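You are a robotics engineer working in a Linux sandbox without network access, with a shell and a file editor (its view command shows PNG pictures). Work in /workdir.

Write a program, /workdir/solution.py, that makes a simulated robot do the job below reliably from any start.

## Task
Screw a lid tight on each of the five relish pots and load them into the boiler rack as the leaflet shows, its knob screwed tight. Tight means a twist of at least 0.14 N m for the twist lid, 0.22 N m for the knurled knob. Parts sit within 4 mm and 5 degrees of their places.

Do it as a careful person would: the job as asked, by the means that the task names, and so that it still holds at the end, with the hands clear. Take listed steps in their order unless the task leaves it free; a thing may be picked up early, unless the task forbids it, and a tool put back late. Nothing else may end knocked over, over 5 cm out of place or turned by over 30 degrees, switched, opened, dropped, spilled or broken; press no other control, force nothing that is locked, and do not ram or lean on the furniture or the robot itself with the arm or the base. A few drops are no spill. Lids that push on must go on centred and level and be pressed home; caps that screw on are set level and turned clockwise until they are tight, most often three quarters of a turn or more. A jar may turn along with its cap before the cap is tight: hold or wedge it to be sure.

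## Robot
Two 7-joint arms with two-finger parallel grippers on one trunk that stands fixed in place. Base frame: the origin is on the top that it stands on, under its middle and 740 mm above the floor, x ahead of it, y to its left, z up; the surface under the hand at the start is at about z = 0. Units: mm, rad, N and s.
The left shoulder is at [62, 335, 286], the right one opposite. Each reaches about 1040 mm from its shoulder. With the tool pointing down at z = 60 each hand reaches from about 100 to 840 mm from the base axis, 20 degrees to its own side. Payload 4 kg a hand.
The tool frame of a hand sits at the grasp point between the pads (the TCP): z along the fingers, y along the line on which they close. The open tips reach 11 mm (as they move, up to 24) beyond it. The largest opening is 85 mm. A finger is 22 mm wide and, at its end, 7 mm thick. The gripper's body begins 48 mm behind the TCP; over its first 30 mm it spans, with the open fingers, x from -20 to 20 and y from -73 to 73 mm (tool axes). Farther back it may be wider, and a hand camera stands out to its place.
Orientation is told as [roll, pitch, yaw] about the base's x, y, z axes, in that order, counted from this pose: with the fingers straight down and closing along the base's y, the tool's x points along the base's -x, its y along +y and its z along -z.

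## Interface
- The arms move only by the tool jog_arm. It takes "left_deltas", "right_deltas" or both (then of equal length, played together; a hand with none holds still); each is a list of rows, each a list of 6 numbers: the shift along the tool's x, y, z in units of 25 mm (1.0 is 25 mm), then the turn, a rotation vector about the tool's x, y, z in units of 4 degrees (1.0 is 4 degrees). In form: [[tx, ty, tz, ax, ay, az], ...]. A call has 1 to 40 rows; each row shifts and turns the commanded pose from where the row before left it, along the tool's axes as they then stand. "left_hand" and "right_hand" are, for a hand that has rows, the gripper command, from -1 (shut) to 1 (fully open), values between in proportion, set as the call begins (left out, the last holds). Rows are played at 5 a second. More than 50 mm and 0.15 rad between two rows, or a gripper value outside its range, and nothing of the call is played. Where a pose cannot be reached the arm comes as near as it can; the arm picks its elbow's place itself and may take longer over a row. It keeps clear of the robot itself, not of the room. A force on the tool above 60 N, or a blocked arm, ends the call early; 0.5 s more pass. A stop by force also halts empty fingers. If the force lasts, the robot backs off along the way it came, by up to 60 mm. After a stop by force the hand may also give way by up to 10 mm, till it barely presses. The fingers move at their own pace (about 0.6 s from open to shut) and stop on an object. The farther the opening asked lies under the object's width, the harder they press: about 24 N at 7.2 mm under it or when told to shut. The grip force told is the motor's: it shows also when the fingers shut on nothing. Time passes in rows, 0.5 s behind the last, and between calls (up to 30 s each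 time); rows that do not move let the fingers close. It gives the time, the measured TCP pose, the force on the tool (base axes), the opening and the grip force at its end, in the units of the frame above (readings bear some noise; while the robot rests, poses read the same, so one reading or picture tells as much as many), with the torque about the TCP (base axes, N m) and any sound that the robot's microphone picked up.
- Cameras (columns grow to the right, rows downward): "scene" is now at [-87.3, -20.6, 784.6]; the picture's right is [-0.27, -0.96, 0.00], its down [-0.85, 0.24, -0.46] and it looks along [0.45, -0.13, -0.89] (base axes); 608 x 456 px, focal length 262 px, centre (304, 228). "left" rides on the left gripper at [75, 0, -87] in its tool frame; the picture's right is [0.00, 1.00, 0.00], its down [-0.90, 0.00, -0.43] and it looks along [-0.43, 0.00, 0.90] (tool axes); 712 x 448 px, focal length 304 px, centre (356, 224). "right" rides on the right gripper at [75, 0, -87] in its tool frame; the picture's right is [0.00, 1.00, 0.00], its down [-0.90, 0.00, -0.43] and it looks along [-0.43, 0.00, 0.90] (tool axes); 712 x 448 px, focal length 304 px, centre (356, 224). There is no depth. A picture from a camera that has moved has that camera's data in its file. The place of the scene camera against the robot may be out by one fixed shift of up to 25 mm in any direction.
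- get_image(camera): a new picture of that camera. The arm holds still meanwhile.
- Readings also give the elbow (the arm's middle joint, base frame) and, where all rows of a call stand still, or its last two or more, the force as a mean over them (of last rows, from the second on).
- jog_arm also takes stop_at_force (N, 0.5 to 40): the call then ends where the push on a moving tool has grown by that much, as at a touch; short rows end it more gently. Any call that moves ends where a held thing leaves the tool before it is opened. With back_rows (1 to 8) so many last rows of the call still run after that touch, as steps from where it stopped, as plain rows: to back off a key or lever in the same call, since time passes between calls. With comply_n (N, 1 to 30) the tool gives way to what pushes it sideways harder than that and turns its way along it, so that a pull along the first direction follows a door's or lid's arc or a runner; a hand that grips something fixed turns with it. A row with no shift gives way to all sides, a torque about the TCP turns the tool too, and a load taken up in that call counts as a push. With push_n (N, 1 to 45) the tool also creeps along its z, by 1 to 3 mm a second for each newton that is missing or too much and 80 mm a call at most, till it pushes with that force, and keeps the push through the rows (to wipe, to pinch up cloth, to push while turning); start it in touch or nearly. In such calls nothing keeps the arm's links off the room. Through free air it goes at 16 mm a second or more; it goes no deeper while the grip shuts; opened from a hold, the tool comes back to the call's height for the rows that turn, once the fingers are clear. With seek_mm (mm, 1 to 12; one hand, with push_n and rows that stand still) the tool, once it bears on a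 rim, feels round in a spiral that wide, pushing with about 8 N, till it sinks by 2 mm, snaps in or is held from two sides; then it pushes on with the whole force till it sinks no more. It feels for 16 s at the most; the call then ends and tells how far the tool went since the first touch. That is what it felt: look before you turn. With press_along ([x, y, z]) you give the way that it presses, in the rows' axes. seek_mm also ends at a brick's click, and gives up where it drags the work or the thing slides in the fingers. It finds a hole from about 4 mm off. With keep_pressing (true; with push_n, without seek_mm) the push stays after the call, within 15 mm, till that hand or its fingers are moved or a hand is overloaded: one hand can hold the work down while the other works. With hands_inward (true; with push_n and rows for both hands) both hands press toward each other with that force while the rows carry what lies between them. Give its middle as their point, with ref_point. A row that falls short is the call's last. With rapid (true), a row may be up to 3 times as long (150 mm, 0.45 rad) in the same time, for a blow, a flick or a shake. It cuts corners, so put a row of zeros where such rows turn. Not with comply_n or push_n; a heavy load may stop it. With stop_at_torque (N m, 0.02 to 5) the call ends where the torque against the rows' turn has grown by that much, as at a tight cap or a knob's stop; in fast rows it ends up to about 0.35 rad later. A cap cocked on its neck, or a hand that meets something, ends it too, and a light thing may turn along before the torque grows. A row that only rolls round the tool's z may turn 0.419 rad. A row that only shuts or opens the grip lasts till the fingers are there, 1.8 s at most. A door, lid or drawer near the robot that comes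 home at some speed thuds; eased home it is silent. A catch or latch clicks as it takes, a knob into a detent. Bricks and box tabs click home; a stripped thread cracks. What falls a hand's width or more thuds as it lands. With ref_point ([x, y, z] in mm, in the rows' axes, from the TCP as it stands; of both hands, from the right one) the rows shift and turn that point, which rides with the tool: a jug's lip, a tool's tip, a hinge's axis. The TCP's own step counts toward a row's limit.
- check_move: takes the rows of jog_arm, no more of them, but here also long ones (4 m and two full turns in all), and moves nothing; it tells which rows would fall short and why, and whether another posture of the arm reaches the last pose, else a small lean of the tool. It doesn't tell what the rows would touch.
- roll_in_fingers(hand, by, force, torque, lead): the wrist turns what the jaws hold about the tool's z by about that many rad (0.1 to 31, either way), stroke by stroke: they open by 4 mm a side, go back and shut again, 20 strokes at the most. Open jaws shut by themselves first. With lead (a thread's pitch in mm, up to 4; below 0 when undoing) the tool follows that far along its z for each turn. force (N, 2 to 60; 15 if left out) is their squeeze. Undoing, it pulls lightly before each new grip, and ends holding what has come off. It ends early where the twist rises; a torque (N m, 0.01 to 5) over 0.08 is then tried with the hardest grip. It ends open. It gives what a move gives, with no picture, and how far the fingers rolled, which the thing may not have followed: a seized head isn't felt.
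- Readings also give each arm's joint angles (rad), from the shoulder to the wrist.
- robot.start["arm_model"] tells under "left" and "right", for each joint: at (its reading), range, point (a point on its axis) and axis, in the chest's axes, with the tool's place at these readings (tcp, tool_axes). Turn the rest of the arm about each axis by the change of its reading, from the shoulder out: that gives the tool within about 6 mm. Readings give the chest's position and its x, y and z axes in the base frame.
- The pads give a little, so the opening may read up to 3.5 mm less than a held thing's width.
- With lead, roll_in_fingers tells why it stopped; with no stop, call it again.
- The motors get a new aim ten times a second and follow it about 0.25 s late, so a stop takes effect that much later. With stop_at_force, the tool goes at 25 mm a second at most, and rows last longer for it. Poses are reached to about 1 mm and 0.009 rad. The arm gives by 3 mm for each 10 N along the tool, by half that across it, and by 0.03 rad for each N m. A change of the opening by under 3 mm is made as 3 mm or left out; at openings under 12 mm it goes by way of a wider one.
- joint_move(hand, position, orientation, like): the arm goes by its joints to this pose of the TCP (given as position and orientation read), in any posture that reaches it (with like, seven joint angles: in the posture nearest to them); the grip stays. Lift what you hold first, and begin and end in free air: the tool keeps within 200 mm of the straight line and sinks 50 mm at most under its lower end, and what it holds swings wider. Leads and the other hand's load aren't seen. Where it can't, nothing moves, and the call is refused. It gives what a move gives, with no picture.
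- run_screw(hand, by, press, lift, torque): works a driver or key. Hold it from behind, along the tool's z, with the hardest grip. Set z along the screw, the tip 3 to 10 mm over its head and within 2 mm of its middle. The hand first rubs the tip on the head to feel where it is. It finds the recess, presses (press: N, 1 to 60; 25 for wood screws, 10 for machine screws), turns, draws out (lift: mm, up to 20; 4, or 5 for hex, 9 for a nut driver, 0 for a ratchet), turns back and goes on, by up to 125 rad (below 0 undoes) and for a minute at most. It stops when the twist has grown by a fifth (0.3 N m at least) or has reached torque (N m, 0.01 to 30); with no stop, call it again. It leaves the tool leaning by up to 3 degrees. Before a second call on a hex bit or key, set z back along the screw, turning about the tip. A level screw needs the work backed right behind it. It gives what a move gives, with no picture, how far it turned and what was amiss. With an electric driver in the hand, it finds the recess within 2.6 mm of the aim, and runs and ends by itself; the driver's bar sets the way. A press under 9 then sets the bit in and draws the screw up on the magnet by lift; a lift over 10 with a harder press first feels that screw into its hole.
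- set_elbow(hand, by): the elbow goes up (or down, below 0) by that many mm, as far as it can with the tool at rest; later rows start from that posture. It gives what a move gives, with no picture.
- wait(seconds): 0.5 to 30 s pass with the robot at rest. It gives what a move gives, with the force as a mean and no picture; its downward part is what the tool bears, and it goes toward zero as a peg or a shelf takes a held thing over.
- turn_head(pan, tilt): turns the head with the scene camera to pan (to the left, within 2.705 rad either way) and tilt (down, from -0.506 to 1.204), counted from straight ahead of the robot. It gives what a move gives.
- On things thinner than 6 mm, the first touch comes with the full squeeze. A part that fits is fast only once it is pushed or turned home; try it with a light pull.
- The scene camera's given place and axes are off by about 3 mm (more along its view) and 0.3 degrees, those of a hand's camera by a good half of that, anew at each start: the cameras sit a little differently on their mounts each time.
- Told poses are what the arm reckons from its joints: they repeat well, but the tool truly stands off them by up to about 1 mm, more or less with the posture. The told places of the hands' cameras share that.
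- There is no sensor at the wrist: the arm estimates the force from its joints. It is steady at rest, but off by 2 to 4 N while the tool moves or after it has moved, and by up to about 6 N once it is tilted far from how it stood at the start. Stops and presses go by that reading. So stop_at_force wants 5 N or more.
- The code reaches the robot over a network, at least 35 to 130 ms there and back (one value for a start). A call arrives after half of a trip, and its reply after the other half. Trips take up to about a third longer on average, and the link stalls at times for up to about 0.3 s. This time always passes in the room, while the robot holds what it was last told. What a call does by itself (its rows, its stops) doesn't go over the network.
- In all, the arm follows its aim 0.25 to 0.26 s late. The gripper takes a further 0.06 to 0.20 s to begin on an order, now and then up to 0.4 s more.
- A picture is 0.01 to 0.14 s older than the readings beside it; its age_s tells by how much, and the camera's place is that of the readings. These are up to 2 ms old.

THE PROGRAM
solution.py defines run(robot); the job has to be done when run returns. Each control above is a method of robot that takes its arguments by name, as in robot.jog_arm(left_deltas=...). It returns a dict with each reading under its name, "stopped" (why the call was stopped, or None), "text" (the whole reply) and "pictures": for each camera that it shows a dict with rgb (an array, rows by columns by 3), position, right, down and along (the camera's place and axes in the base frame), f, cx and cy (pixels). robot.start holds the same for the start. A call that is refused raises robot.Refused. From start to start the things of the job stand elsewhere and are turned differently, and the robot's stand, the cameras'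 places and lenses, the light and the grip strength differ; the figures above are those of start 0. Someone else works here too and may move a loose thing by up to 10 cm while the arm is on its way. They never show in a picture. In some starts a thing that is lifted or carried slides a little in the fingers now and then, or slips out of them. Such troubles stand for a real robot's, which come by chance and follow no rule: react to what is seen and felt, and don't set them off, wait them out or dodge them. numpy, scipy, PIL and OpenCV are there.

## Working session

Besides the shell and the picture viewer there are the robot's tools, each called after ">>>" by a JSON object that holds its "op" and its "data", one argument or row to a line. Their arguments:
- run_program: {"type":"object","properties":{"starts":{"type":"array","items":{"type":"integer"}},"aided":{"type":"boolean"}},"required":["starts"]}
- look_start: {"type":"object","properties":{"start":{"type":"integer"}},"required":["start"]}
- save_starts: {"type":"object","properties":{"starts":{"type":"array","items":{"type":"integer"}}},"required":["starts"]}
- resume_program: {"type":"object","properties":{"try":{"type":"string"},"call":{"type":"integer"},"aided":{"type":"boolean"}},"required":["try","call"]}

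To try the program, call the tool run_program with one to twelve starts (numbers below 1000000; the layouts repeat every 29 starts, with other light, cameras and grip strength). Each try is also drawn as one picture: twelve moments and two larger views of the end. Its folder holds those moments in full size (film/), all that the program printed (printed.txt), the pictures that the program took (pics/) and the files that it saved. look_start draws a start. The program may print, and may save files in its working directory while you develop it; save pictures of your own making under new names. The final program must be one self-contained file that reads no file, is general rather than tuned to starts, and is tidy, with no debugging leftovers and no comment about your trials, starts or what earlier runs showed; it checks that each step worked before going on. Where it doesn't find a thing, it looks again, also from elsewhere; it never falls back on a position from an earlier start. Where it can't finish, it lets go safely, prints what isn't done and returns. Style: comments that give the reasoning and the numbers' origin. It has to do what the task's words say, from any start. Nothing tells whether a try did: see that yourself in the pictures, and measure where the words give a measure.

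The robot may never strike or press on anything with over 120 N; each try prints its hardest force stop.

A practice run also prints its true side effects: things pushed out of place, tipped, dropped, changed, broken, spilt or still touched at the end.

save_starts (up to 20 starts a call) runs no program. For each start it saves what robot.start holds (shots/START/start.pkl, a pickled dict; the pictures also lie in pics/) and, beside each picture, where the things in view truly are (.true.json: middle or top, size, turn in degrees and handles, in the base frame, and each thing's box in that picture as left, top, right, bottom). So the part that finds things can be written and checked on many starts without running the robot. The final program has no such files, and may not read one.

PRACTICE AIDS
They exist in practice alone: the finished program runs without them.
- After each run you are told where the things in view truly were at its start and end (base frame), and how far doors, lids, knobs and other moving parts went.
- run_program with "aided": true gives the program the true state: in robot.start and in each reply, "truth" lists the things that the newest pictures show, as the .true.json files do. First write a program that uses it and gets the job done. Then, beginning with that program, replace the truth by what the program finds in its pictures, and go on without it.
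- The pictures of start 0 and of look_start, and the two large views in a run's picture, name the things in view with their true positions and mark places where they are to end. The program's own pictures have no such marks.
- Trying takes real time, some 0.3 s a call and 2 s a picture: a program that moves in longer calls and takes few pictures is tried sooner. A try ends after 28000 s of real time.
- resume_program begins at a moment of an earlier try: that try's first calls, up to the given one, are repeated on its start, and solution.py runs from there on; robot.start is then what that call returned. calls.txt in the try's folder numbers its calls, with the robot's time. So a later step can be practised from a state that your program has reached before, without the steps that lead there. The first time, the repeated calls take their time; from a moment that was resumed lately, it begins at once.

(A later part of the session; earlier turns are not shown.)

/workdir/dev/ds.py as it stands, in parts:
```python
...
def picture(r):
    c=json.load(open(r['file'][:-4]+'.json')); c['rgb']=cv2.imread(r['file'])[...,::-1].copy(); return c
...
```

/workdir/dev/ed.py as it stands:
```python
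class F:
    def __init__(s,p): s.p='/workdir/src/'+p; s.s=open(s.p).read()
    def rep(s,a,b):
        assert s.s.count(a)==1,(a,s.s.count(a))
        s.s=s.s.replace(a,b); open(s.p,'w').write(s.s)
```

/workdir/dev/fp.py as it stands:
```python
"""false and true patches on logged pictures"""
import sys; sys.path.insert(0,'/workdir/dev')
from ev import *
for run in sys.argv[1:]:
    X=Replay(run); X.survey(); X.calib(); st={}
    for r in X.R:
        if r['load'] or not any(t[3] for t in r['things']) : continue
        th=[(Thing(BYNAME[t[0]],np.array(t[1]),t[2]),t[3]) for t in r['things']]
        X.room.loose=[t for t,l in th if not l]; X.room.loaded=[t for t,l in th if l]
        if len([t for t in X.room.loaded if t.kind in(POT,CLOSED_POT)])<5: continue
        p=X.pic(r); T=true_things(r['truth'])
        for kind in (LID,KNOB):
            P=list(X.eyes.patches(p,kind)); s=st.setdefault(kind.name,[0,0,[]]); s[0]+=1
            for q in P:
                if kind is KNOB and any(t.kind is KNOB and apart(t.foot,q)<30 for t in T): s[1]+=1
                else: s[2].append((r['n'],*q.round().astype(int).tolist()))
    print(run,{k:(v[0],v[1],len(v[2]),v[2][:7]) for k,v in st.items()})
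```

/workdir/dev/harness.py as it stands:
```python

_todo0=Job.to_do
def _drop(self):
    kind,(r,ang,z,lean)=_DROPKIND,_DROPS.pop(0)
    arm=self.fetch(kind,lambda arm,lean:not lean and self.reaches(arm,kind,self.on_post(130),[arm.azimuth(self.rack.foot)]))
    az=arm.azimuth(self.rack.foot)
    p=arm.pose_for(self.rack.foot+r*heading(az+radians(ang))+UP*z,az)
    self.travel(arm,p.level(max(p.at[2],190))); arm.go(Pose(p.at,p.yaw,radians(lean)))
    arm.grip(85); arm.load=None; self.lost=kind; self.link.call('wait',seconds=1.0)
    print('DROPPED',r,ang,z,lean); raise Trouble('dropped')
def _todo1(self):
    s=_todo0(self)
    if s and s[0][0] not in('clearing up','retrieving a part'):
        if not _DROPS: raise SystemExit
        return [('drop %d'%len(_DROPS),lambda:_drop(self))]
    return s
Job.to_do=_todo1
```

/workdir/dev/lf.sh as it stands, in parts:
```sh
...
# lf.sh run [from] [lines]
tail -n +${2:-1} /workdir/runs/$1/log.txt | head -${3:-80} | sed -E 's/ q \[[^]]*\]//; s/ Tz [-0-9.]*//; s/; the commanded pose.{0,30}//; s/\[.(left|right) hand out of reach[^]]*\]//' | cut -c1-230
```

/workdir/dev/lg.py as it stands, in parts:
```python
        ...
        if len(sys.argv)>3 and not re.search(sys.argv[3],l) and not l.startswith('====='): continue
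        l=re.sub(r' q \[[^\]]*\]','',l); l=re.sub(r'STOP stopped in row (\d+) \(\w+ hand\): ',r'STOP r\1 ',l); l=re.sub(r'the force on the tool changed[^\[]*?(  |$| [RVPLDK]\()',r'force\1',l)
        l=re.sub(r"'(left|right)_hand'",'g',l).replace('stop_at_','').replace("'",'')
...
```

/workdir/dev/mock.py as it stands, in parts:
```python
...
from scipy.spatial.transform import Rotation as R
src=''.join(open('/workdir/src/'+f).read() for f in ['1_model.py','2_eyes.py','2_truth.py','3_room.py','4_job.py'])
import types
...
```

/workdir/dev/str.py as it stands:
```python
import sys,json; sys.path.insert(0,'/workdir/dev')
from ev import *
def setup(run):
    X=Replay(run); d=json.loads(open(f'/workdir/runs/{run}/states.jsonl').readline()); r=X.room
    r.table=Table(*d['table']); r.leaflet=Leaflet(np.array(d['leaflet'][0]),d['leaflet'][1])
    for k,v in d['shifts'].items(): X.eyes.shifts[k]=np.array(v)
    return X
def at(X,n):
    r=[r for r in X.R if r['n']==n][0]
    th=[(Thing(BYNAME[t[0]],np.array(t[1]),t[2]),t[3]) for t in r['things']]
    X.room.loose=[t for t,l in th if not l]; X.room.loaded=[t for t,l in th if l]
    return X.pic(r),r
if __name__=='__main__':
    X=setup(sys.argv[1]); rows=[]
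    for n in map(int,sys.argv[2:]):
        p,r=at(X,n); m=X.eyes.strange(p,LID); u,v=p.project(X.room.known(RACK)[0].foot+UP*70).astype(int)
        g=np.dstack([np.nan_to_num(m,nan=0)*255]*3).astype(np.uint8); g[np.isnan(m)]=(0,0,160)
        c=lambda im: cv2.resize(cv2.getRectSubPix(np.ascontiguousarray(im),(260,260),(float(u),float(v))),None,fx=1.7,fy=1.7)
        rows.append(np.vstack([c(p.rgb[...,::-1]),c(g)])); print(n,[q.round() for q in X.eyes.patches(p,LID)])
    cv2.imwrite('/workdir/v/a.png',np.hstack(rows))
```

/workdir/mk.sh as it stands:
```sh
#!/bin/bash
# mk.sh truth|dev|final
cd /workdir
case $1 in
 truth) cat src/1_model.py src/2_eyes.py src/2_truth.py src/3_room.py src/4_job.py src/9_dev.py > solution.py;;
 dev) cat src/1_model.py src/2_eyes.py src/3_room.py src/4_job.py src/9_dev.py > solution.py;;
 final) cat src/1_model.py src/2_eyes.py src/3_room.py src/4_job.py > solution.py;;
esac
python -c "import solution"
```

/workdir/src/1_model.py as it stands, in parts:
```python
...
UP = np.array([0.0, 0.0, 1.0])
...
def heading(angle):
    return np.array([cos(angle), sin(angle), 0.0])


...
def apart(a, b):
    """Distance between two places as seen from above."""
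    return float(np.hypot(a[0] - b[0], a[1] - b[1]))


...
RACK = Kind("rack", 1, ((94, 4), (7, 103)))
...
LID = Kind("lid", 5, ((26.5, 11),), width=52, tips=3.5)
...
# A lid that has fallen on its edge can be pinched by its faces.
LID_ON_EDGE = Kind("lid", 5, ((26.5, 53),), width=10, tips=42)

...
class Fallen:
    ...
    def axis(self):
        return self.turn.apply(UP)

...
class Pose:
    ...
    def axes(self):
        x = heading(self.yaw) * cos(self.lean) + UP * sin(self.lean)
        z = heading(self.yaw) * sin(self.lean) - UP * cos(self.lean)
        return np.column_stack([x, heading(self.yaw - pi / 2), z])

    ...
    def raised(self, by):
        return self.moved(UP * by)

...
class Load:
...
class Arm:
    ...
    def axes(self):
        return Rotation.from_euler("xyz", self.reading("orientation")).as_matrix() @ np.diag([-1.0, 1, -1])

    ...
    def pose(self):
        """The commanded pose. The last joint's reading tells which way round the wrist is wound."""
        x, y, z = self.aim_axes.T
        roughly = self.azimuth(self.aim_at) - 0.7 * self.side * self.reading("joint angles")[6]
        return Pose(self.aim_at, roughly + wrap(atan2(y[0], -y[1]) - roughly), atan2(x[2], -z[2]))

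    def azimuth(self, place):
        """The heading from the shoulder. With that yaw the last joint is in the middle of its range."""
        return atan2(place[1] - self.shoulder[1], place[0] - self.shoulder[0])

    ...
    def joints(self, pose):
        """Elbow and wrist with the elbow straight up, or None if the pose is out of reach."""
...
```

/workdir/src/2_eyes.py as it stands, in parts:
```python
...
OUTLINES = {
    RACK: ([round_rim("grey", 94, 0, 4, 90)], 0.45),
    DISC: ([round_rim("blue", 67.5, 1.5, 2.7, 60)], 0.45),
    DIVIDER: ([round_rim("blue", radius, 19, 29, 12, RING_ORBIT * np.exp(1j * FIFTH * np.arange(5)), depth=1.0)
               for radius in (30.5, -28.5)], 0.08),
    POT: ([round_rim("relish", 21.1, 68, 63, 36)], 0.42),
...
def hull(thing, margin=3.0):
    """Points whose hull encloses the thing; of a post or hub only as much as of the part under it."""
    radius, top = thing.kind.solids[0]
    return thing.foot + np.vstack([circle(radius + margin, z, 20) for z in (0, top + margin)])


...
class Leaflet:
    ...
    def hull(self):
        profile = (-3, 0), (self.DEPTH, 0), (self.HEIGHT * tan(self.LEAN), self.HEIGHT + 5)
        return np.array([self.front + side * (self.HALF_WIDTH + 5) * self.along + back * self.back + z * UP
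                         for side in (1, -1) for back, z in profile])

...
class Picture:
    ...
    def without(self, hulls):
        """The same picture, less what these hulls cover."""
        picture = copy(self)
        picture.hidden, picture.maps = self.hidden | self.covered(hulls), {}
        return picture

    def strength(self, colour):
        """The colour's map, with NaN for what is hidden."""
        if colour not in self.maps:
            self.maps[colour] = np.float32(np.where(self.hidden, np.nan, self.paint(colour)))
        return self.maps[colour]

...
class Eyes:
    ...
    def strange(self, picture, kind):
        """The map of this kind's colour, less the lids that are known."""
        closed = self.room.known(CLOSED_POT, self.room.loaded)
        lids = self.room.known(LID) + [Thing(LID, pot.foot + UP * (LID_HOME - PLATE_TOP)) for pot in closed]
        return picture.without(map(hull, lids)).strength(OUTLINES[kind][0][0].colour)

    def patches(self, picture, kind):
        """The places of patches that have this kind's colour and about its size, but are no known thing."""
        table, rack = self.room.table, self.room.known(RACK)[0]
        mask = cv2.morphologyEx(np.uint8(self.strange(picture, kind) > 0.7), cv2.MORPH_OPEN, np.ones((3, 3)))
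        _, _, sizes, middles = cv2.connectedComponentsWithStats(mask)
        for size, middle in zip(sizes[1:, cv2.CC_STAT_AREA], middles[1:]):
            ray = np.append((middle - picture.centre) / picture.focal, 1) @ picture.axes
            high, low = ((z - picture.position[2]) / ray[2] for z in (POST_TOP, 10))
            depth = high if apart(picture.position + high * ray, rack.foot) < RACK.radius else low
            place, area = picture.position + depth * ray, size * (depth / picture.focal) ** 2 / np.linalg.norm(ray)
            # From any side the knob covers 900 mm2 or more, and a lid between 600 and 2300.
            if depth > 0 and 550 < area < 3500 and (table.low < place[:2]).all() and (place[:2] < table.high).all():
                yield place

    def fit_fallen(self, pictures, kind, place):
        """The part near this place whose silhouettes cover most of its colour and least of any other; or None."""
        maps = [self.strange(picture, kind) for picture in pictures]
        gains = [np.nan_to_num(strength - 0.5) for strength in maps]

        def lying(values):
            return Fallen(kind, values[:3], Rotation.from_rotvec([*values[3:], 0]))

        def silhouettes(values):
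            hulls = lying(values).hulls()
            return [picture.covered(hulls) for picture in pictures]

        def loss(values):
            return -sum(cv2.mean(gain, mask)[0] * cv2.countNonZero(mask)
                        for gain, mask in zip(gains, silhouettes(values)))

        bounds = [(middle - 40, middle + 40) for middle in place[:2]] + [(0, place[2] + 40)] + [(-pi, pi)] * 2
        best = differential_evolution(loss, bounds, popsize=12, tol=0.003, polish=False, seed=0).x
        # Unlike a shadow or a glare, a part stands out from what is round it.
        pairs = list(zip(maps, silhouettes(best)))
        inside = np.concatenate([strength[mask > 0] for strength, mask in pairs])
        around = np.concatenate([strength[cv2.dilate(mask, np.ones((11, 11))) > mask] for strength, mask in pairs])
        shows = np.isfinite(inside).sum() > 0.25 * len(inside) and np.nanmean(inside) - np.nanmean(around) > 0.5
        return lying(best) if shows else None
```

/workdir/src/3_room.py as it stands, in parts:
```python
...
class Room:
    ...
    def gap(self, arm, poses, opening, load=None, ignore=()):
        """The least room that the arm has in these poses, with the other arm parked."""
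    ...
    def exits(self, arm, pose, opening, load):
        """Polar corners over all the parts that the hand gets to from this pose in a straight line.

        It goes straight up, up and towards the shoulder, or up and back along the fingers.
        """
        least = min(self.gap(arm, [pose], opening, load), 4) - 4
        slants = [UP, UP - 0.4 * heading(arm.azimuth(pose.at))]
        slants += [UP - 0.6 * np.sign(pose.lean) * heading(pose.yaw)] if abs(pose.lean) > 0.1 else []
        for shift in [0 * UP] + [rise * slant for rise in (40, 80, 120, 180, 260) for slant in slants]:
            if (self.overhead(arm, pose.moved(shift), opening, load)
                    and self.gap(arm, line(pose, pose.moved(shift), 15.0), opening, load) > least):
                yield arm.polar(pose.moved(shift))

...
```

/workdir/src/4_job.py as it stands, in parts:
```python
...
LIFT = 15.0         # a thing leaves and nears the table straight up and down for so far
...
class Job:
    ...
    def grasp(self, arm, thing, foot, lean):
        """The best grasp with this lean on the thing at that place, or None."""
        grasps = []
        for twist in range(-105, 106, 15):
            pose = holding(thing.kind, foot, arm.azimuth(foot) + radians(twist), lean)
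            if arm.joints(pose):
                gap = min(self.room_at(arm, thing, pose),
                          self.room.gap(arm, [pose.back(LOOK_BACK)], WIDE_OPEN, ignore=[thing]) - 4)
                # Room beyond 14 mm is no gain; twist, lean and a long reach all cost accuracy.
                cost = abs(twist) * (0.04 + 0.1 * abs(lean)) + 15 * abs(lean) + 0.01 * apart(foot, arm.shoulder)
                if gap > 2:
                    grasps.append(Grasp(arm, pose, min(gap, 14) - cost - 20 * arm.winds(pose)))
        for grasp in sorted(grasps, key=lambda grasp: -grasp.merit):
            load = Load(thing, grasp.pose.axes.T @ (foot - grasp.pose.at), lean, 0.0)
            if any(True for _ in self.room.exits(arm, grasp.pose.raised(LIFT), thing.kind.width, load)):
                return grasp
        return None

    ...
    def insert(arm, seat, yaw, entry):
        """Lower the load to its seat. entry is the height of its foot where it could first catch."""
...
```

View /workdir/v/a.png

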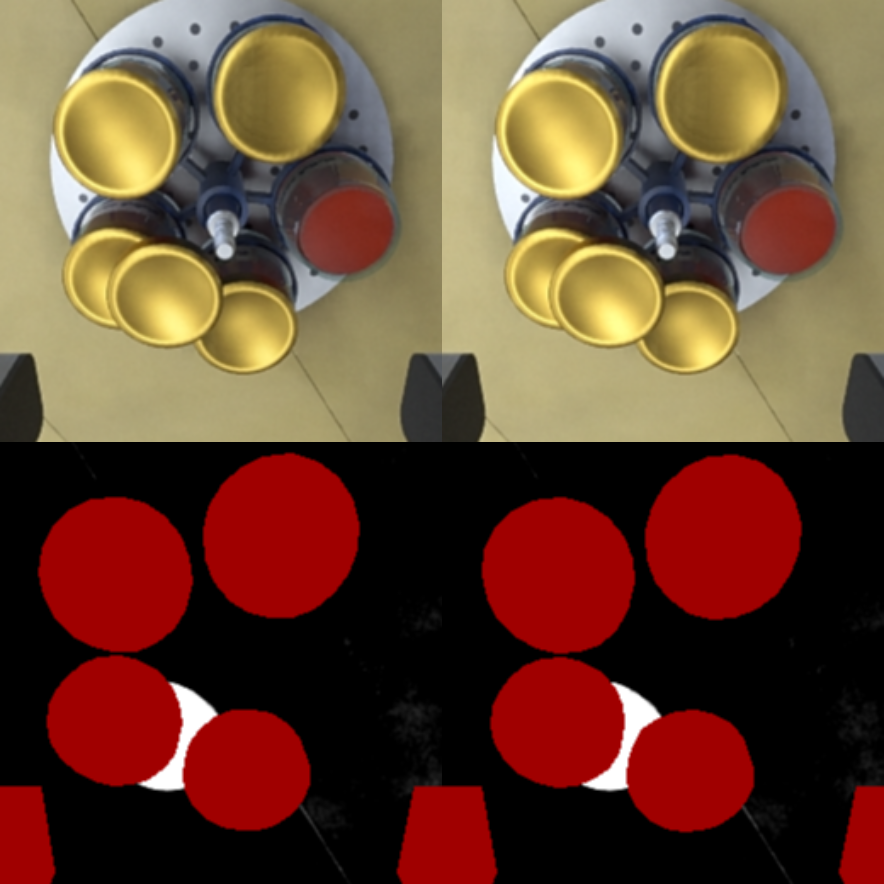

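```bash
cd /workdir && python - <<'E'
import sys; sys.path.insert(0,'dev')
from ed import F
f=F('2_eyes.py')
f.rep('''        return picture.without(map(hull, lids)).strength(OUTLINES[kind][0][0].colour)''',
'''        return picture.without([hull(lid, margin=0.5) for lid in lids]).strength(OUTLINES[kind][0][0].colour)''')
f.rep('''            depth = high if apart(picture.position + high * ray, rack.foot) < RACK.radius else low
            place, area = picture.position + depth * ray, size * (depth / picture.focal) ** 2 / np.linalg.norm(ray)
            # From any side the knob covers 900 mm2 or more, and a lid between 600 and 2300.
            if depth > 0 and 550 < area < 3500 and (table.low < place[:2]).all() and (place[:2] < table.high).all():
                yield place
''','''            in_rack = apart(picture.position + high * ray, rack.foot) < RACK.radius
            depth = high if in_rack else low
            place, area = picture.position + depth * ray, size * (depth / picture.focal) ** 2 / np.linalg.norm(ray)
            # From any side the knob covers 900 mm2 or more, and a lid between 600 and 2300; but of one
            # that lies on or between the other lids, little is left.
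            least = 200 if in_rack and kind is LID else 550
            if depth > 0 and least < area < 3500 and (table.low < place[:2]).all() and (place[:2] < table.high).all():
                yield place
''')
f.rep('''np.isfinite(inside).sum() > 0.25 * len(inside)''','''np.isfinite(inside).sum() > 0.12 * len(inside)''')
E
cat > /tmp/t.py <<'E'
import sys; sys.path.insert(0,'/workdir/dev')
from str import *
X=setup('038_start136'); good=[]
for r in X.R:
    if 158<r['n']<283:
        p,r=at(X,r['n']); P=list(X.eyes.patches(p,LID)); d=np.linalg.norm(p.position-[464,119,80])
        print(r['n'],r['cam'][0],int(d),[q.round().astype(int).tolist() for q in P],end='; ')
        if P and r['cam']!='scene': good.append((d,r['n'],p,P[0]))
good.sort(key=lambda g:g[0])
for sel in ([0,2,3],[0,3,4],[2,3,4],[1,4,5]):
    f=X.eyes.fit_fallen([good[i][2] for i in sel],LID,good[0][3]); print('\n',[good[i][1] for i in sel],f and (f.middle.round(1),np.degrees(acos(f.axis[2])).round()))
E
python /tmp/t.py; python dev/fp.py 030_start136 030_start144 028_start139 028_start140 028_start137 2>&1 | cut -c1-400
```

```text
159 l 231 [[459, 116, 75]]; 161 l 231 [[458, 116, 75]]; 163 s 900 []; 165 s 889 []; 167 s 886 []; 170 l 352 [[461, 110, 75]]; 176 r 361 []; 182 l 569 [[469, 101, 75]]; 185 l 368 [[465, 109, 75]]; 190 r 502 [[455, 110, 75]]; 195 l 506 []; 204 r 436 [[468, 107, 75]]; 208 r 372 [[459, 114, 75]]; 214 l 653 []; 217 l 431 []; 223 r 540 []; 229 l 584 []; 237 r 463 [[465, 109, 75]]; 244 l 360 []; 247 l 523 [[463, 108, 75]]; 250 l 372 []; 253 l 473 [[476, 104, 75]]; 260 r 404 []; 267 l 732 []; 270 l 501 []; 276 r 589 []; 
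 [159, 170, 185] (array([466. , 121.3,  79.5]), np.float64(168.0))

 [159, 185, 208] (array([465.7, 121.3,  79.5]), np.float64(170.0))

 [170, 185, 208] (array([465.9, 120.9,  77.7]), np.float64(160.0))

 [161, 208, 204] (array([464.1, 120.5,  79.2]), np.float64(170.0))
030_start136 {'lid': (28, 0, 0, []), 'knob': (28, 11, 5, [(357, 467, 96, 75), (489, 14, 15, 10), (626, 527, 140, 10), (644, 472, 10, 10), (644, -58, -23, 10)])}
030_start144 {'lid': (28, 0, 17, [(155, 686, -392, 10), (173, 833, -357, 10), (173, 418, -230, 10), (217, 762, -317, 10), (217, 433, -238, 10), (283, 409, -241, 10), (286, 609, -358, 10)]), 'knob': (28, 10, 4, [(173, 518, -49, 75), (449, 574, -76, 10), (449, 548, -115, 10), (514, -79, -113, 10)])}
028_start139 {'lid': (28, 0, 0, []), 'knob': (28, 15, 9, [(153, 553, 38, 75), (275, 521, -30, 10), (334, -36, 3, 10), (356, 508, 48, 75), (395, 507, 48, 75), (398, 458, 40, 10), (457, 1132, -267, 10)])}
028_start140 {'lid': (28, 0, 0, []), 'knob': (28, 11, 17, [(176, 498, -7, 10), (241, 541, -74, 10), (243, 538, -74, 10), (260, -83, -6, 10), (421, -75, -10, 10), (426, 546, -74, 10), (485, 535, -86, 10)])}
028_start137 {'lid': (30, 0, 0, []), 'knob': (30, 10, 5, [(165, 496, -102, 10), (233, 473, 20, 10), (545, -133, 252, 10), (545, -132, 5, 10), (564, 477, 15, 10)])}
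```

```bash
cd /workdir && sed -i 's/        if not _DROPS: raise SystemExit/        if not _DROPS or not self.room.known(_DROPKIND): raise SystemExit/' dev/harness.py && python dev/mkres.py 030_start136 485 900 && cat dev/harness.py >> solution.py && cat >> solution.py <<'E'
_DROPKIND=LID
_DROPS=[(40,140,175,0),(70,250,175,0),(30,90,125,30),(50,210,175,0),(14,200,175,0),(25,45,125,0),(20,300,125,45),(20,160,135,60)]
E
python -c "import solution"
```

```text
(no output)
```

>>> {"op": "resume_program", "data": {
  "try": "030_start136",
  "call": 485,
  "aided": true
}}

```text
start 136: the program ran to its end; ended at 2052 s after 738 calls; force stops 0; side effects: sk twist3 is still touched; picture: runs/039_start136/film.png
truly, at the start (base frame, mm): boiler rack middle [477.0, 80.0, 52.0], turned -179.0 degrees; ring divider middle [43.0, 158.0, 26.0], turned -12.0 degrees; relish pot middle [631.0, 5.0, 34.0], turned 174.0 degrees; relish pot middle [718.0, 260.0, 34.0], turned 125.0 degrees; relish pot middle [774.0, 62.0, 34.0], turned 58.0 degrees; relish pot middle [762.0, -102.0, 34.0], turned 64.0 degrees; relish pot middle [627.0, 255.0, 34.0], turned -52.0 degrees; clamp disc middle [946.0, -1.0, 9.0], turned -166.0 degrees; twist lid middle [315.0, 116.0, 6.0], turned 100.0 degrees; twist lid middle [193.0, 77.0, 6.0], turned -16.0 degrees; twist lid middle [284.0, 195.0, 6.0], turned 176.0 degrees; twist lid middle [188.0, -151.0, 6.0], turned 27.0 degrees; twist lid middle [326.0, -3.0, 6.0], turned -149.0 degrees; knurled knob middle [249.0, -1.0, 17.0], turned 106.0 degrees; leaflet middle [472.0, -214.0, 133.0], turned -177.0 degrees
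truly, at the end (base frame, mm): boiler rack middle [477.0, 81.0, 52.0], turned -179.0 degrees; ring divider middle [472.0, 83.0, 30.0], turned -107.0 degrees; relish pot middle [510.0, 38.0, 38.0], turned -58.0 degrees; relish pot middle [477.0, 138.0, 38.0], turned 63.0 degrees; relish pot middle [425.0, 99.0, 38.0], turned 91.0 degrees; relish pot middle [444.0, 36.0, 38.0], turned 102.0 degrees; relish pot middle [531.0, 99.0, 38.0], turned -6.0 degrees; clamp disc middle [946.0, -1.0, 9.0], turned -166.0 degrees; twist lid middle [510.0, 38.0, 69.0], turned 5.0 degrees; twist lid middle [425.0, 99.0, 69.0], turned -45.0 degrees; twist lid middle [477.0, 138.0, 69.0], turned 134.0 degrees; twist lid middle [479.0, 91.0, 174.0], turned -62.0 degrees; twist lid middle [531.0, 99.0, 69.0], turned 101.0 degrees; knurled knob middle [249.0, -1.0, 17.0], turned 106.0 degrees; leaflet middle [472.0, -214.0, 133.0], turned -177.0 degrees
drop 8: dropped
retrieving a part: the fingers have missed the fallen lid
drop 7: dropped
drop 6: dropped
drop 5: dropped
drop 4: dropped
retrieving a part: the fingers have missed the fallen lid
drop 3: dropped
drop 2: dropped
drop 1: the left hand did not get to its aim
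clearing up: no clear way for the left arm
clearing up: no clear way for the left arm
clearing up: no clear way for the left arm
clearing up: no clear way for the left arm
clearing up: no clear way for the left arm
clearing up: no clear way for the left arm
clearing up: no clear way for the left arm
clearing up: no clear way for the left arm
drawing back: no clear way for the left arm
Not done: clearing up, retrieving a part, seating a pot, setting the lids, setting the disc, setting the knob, tightening the knob
```

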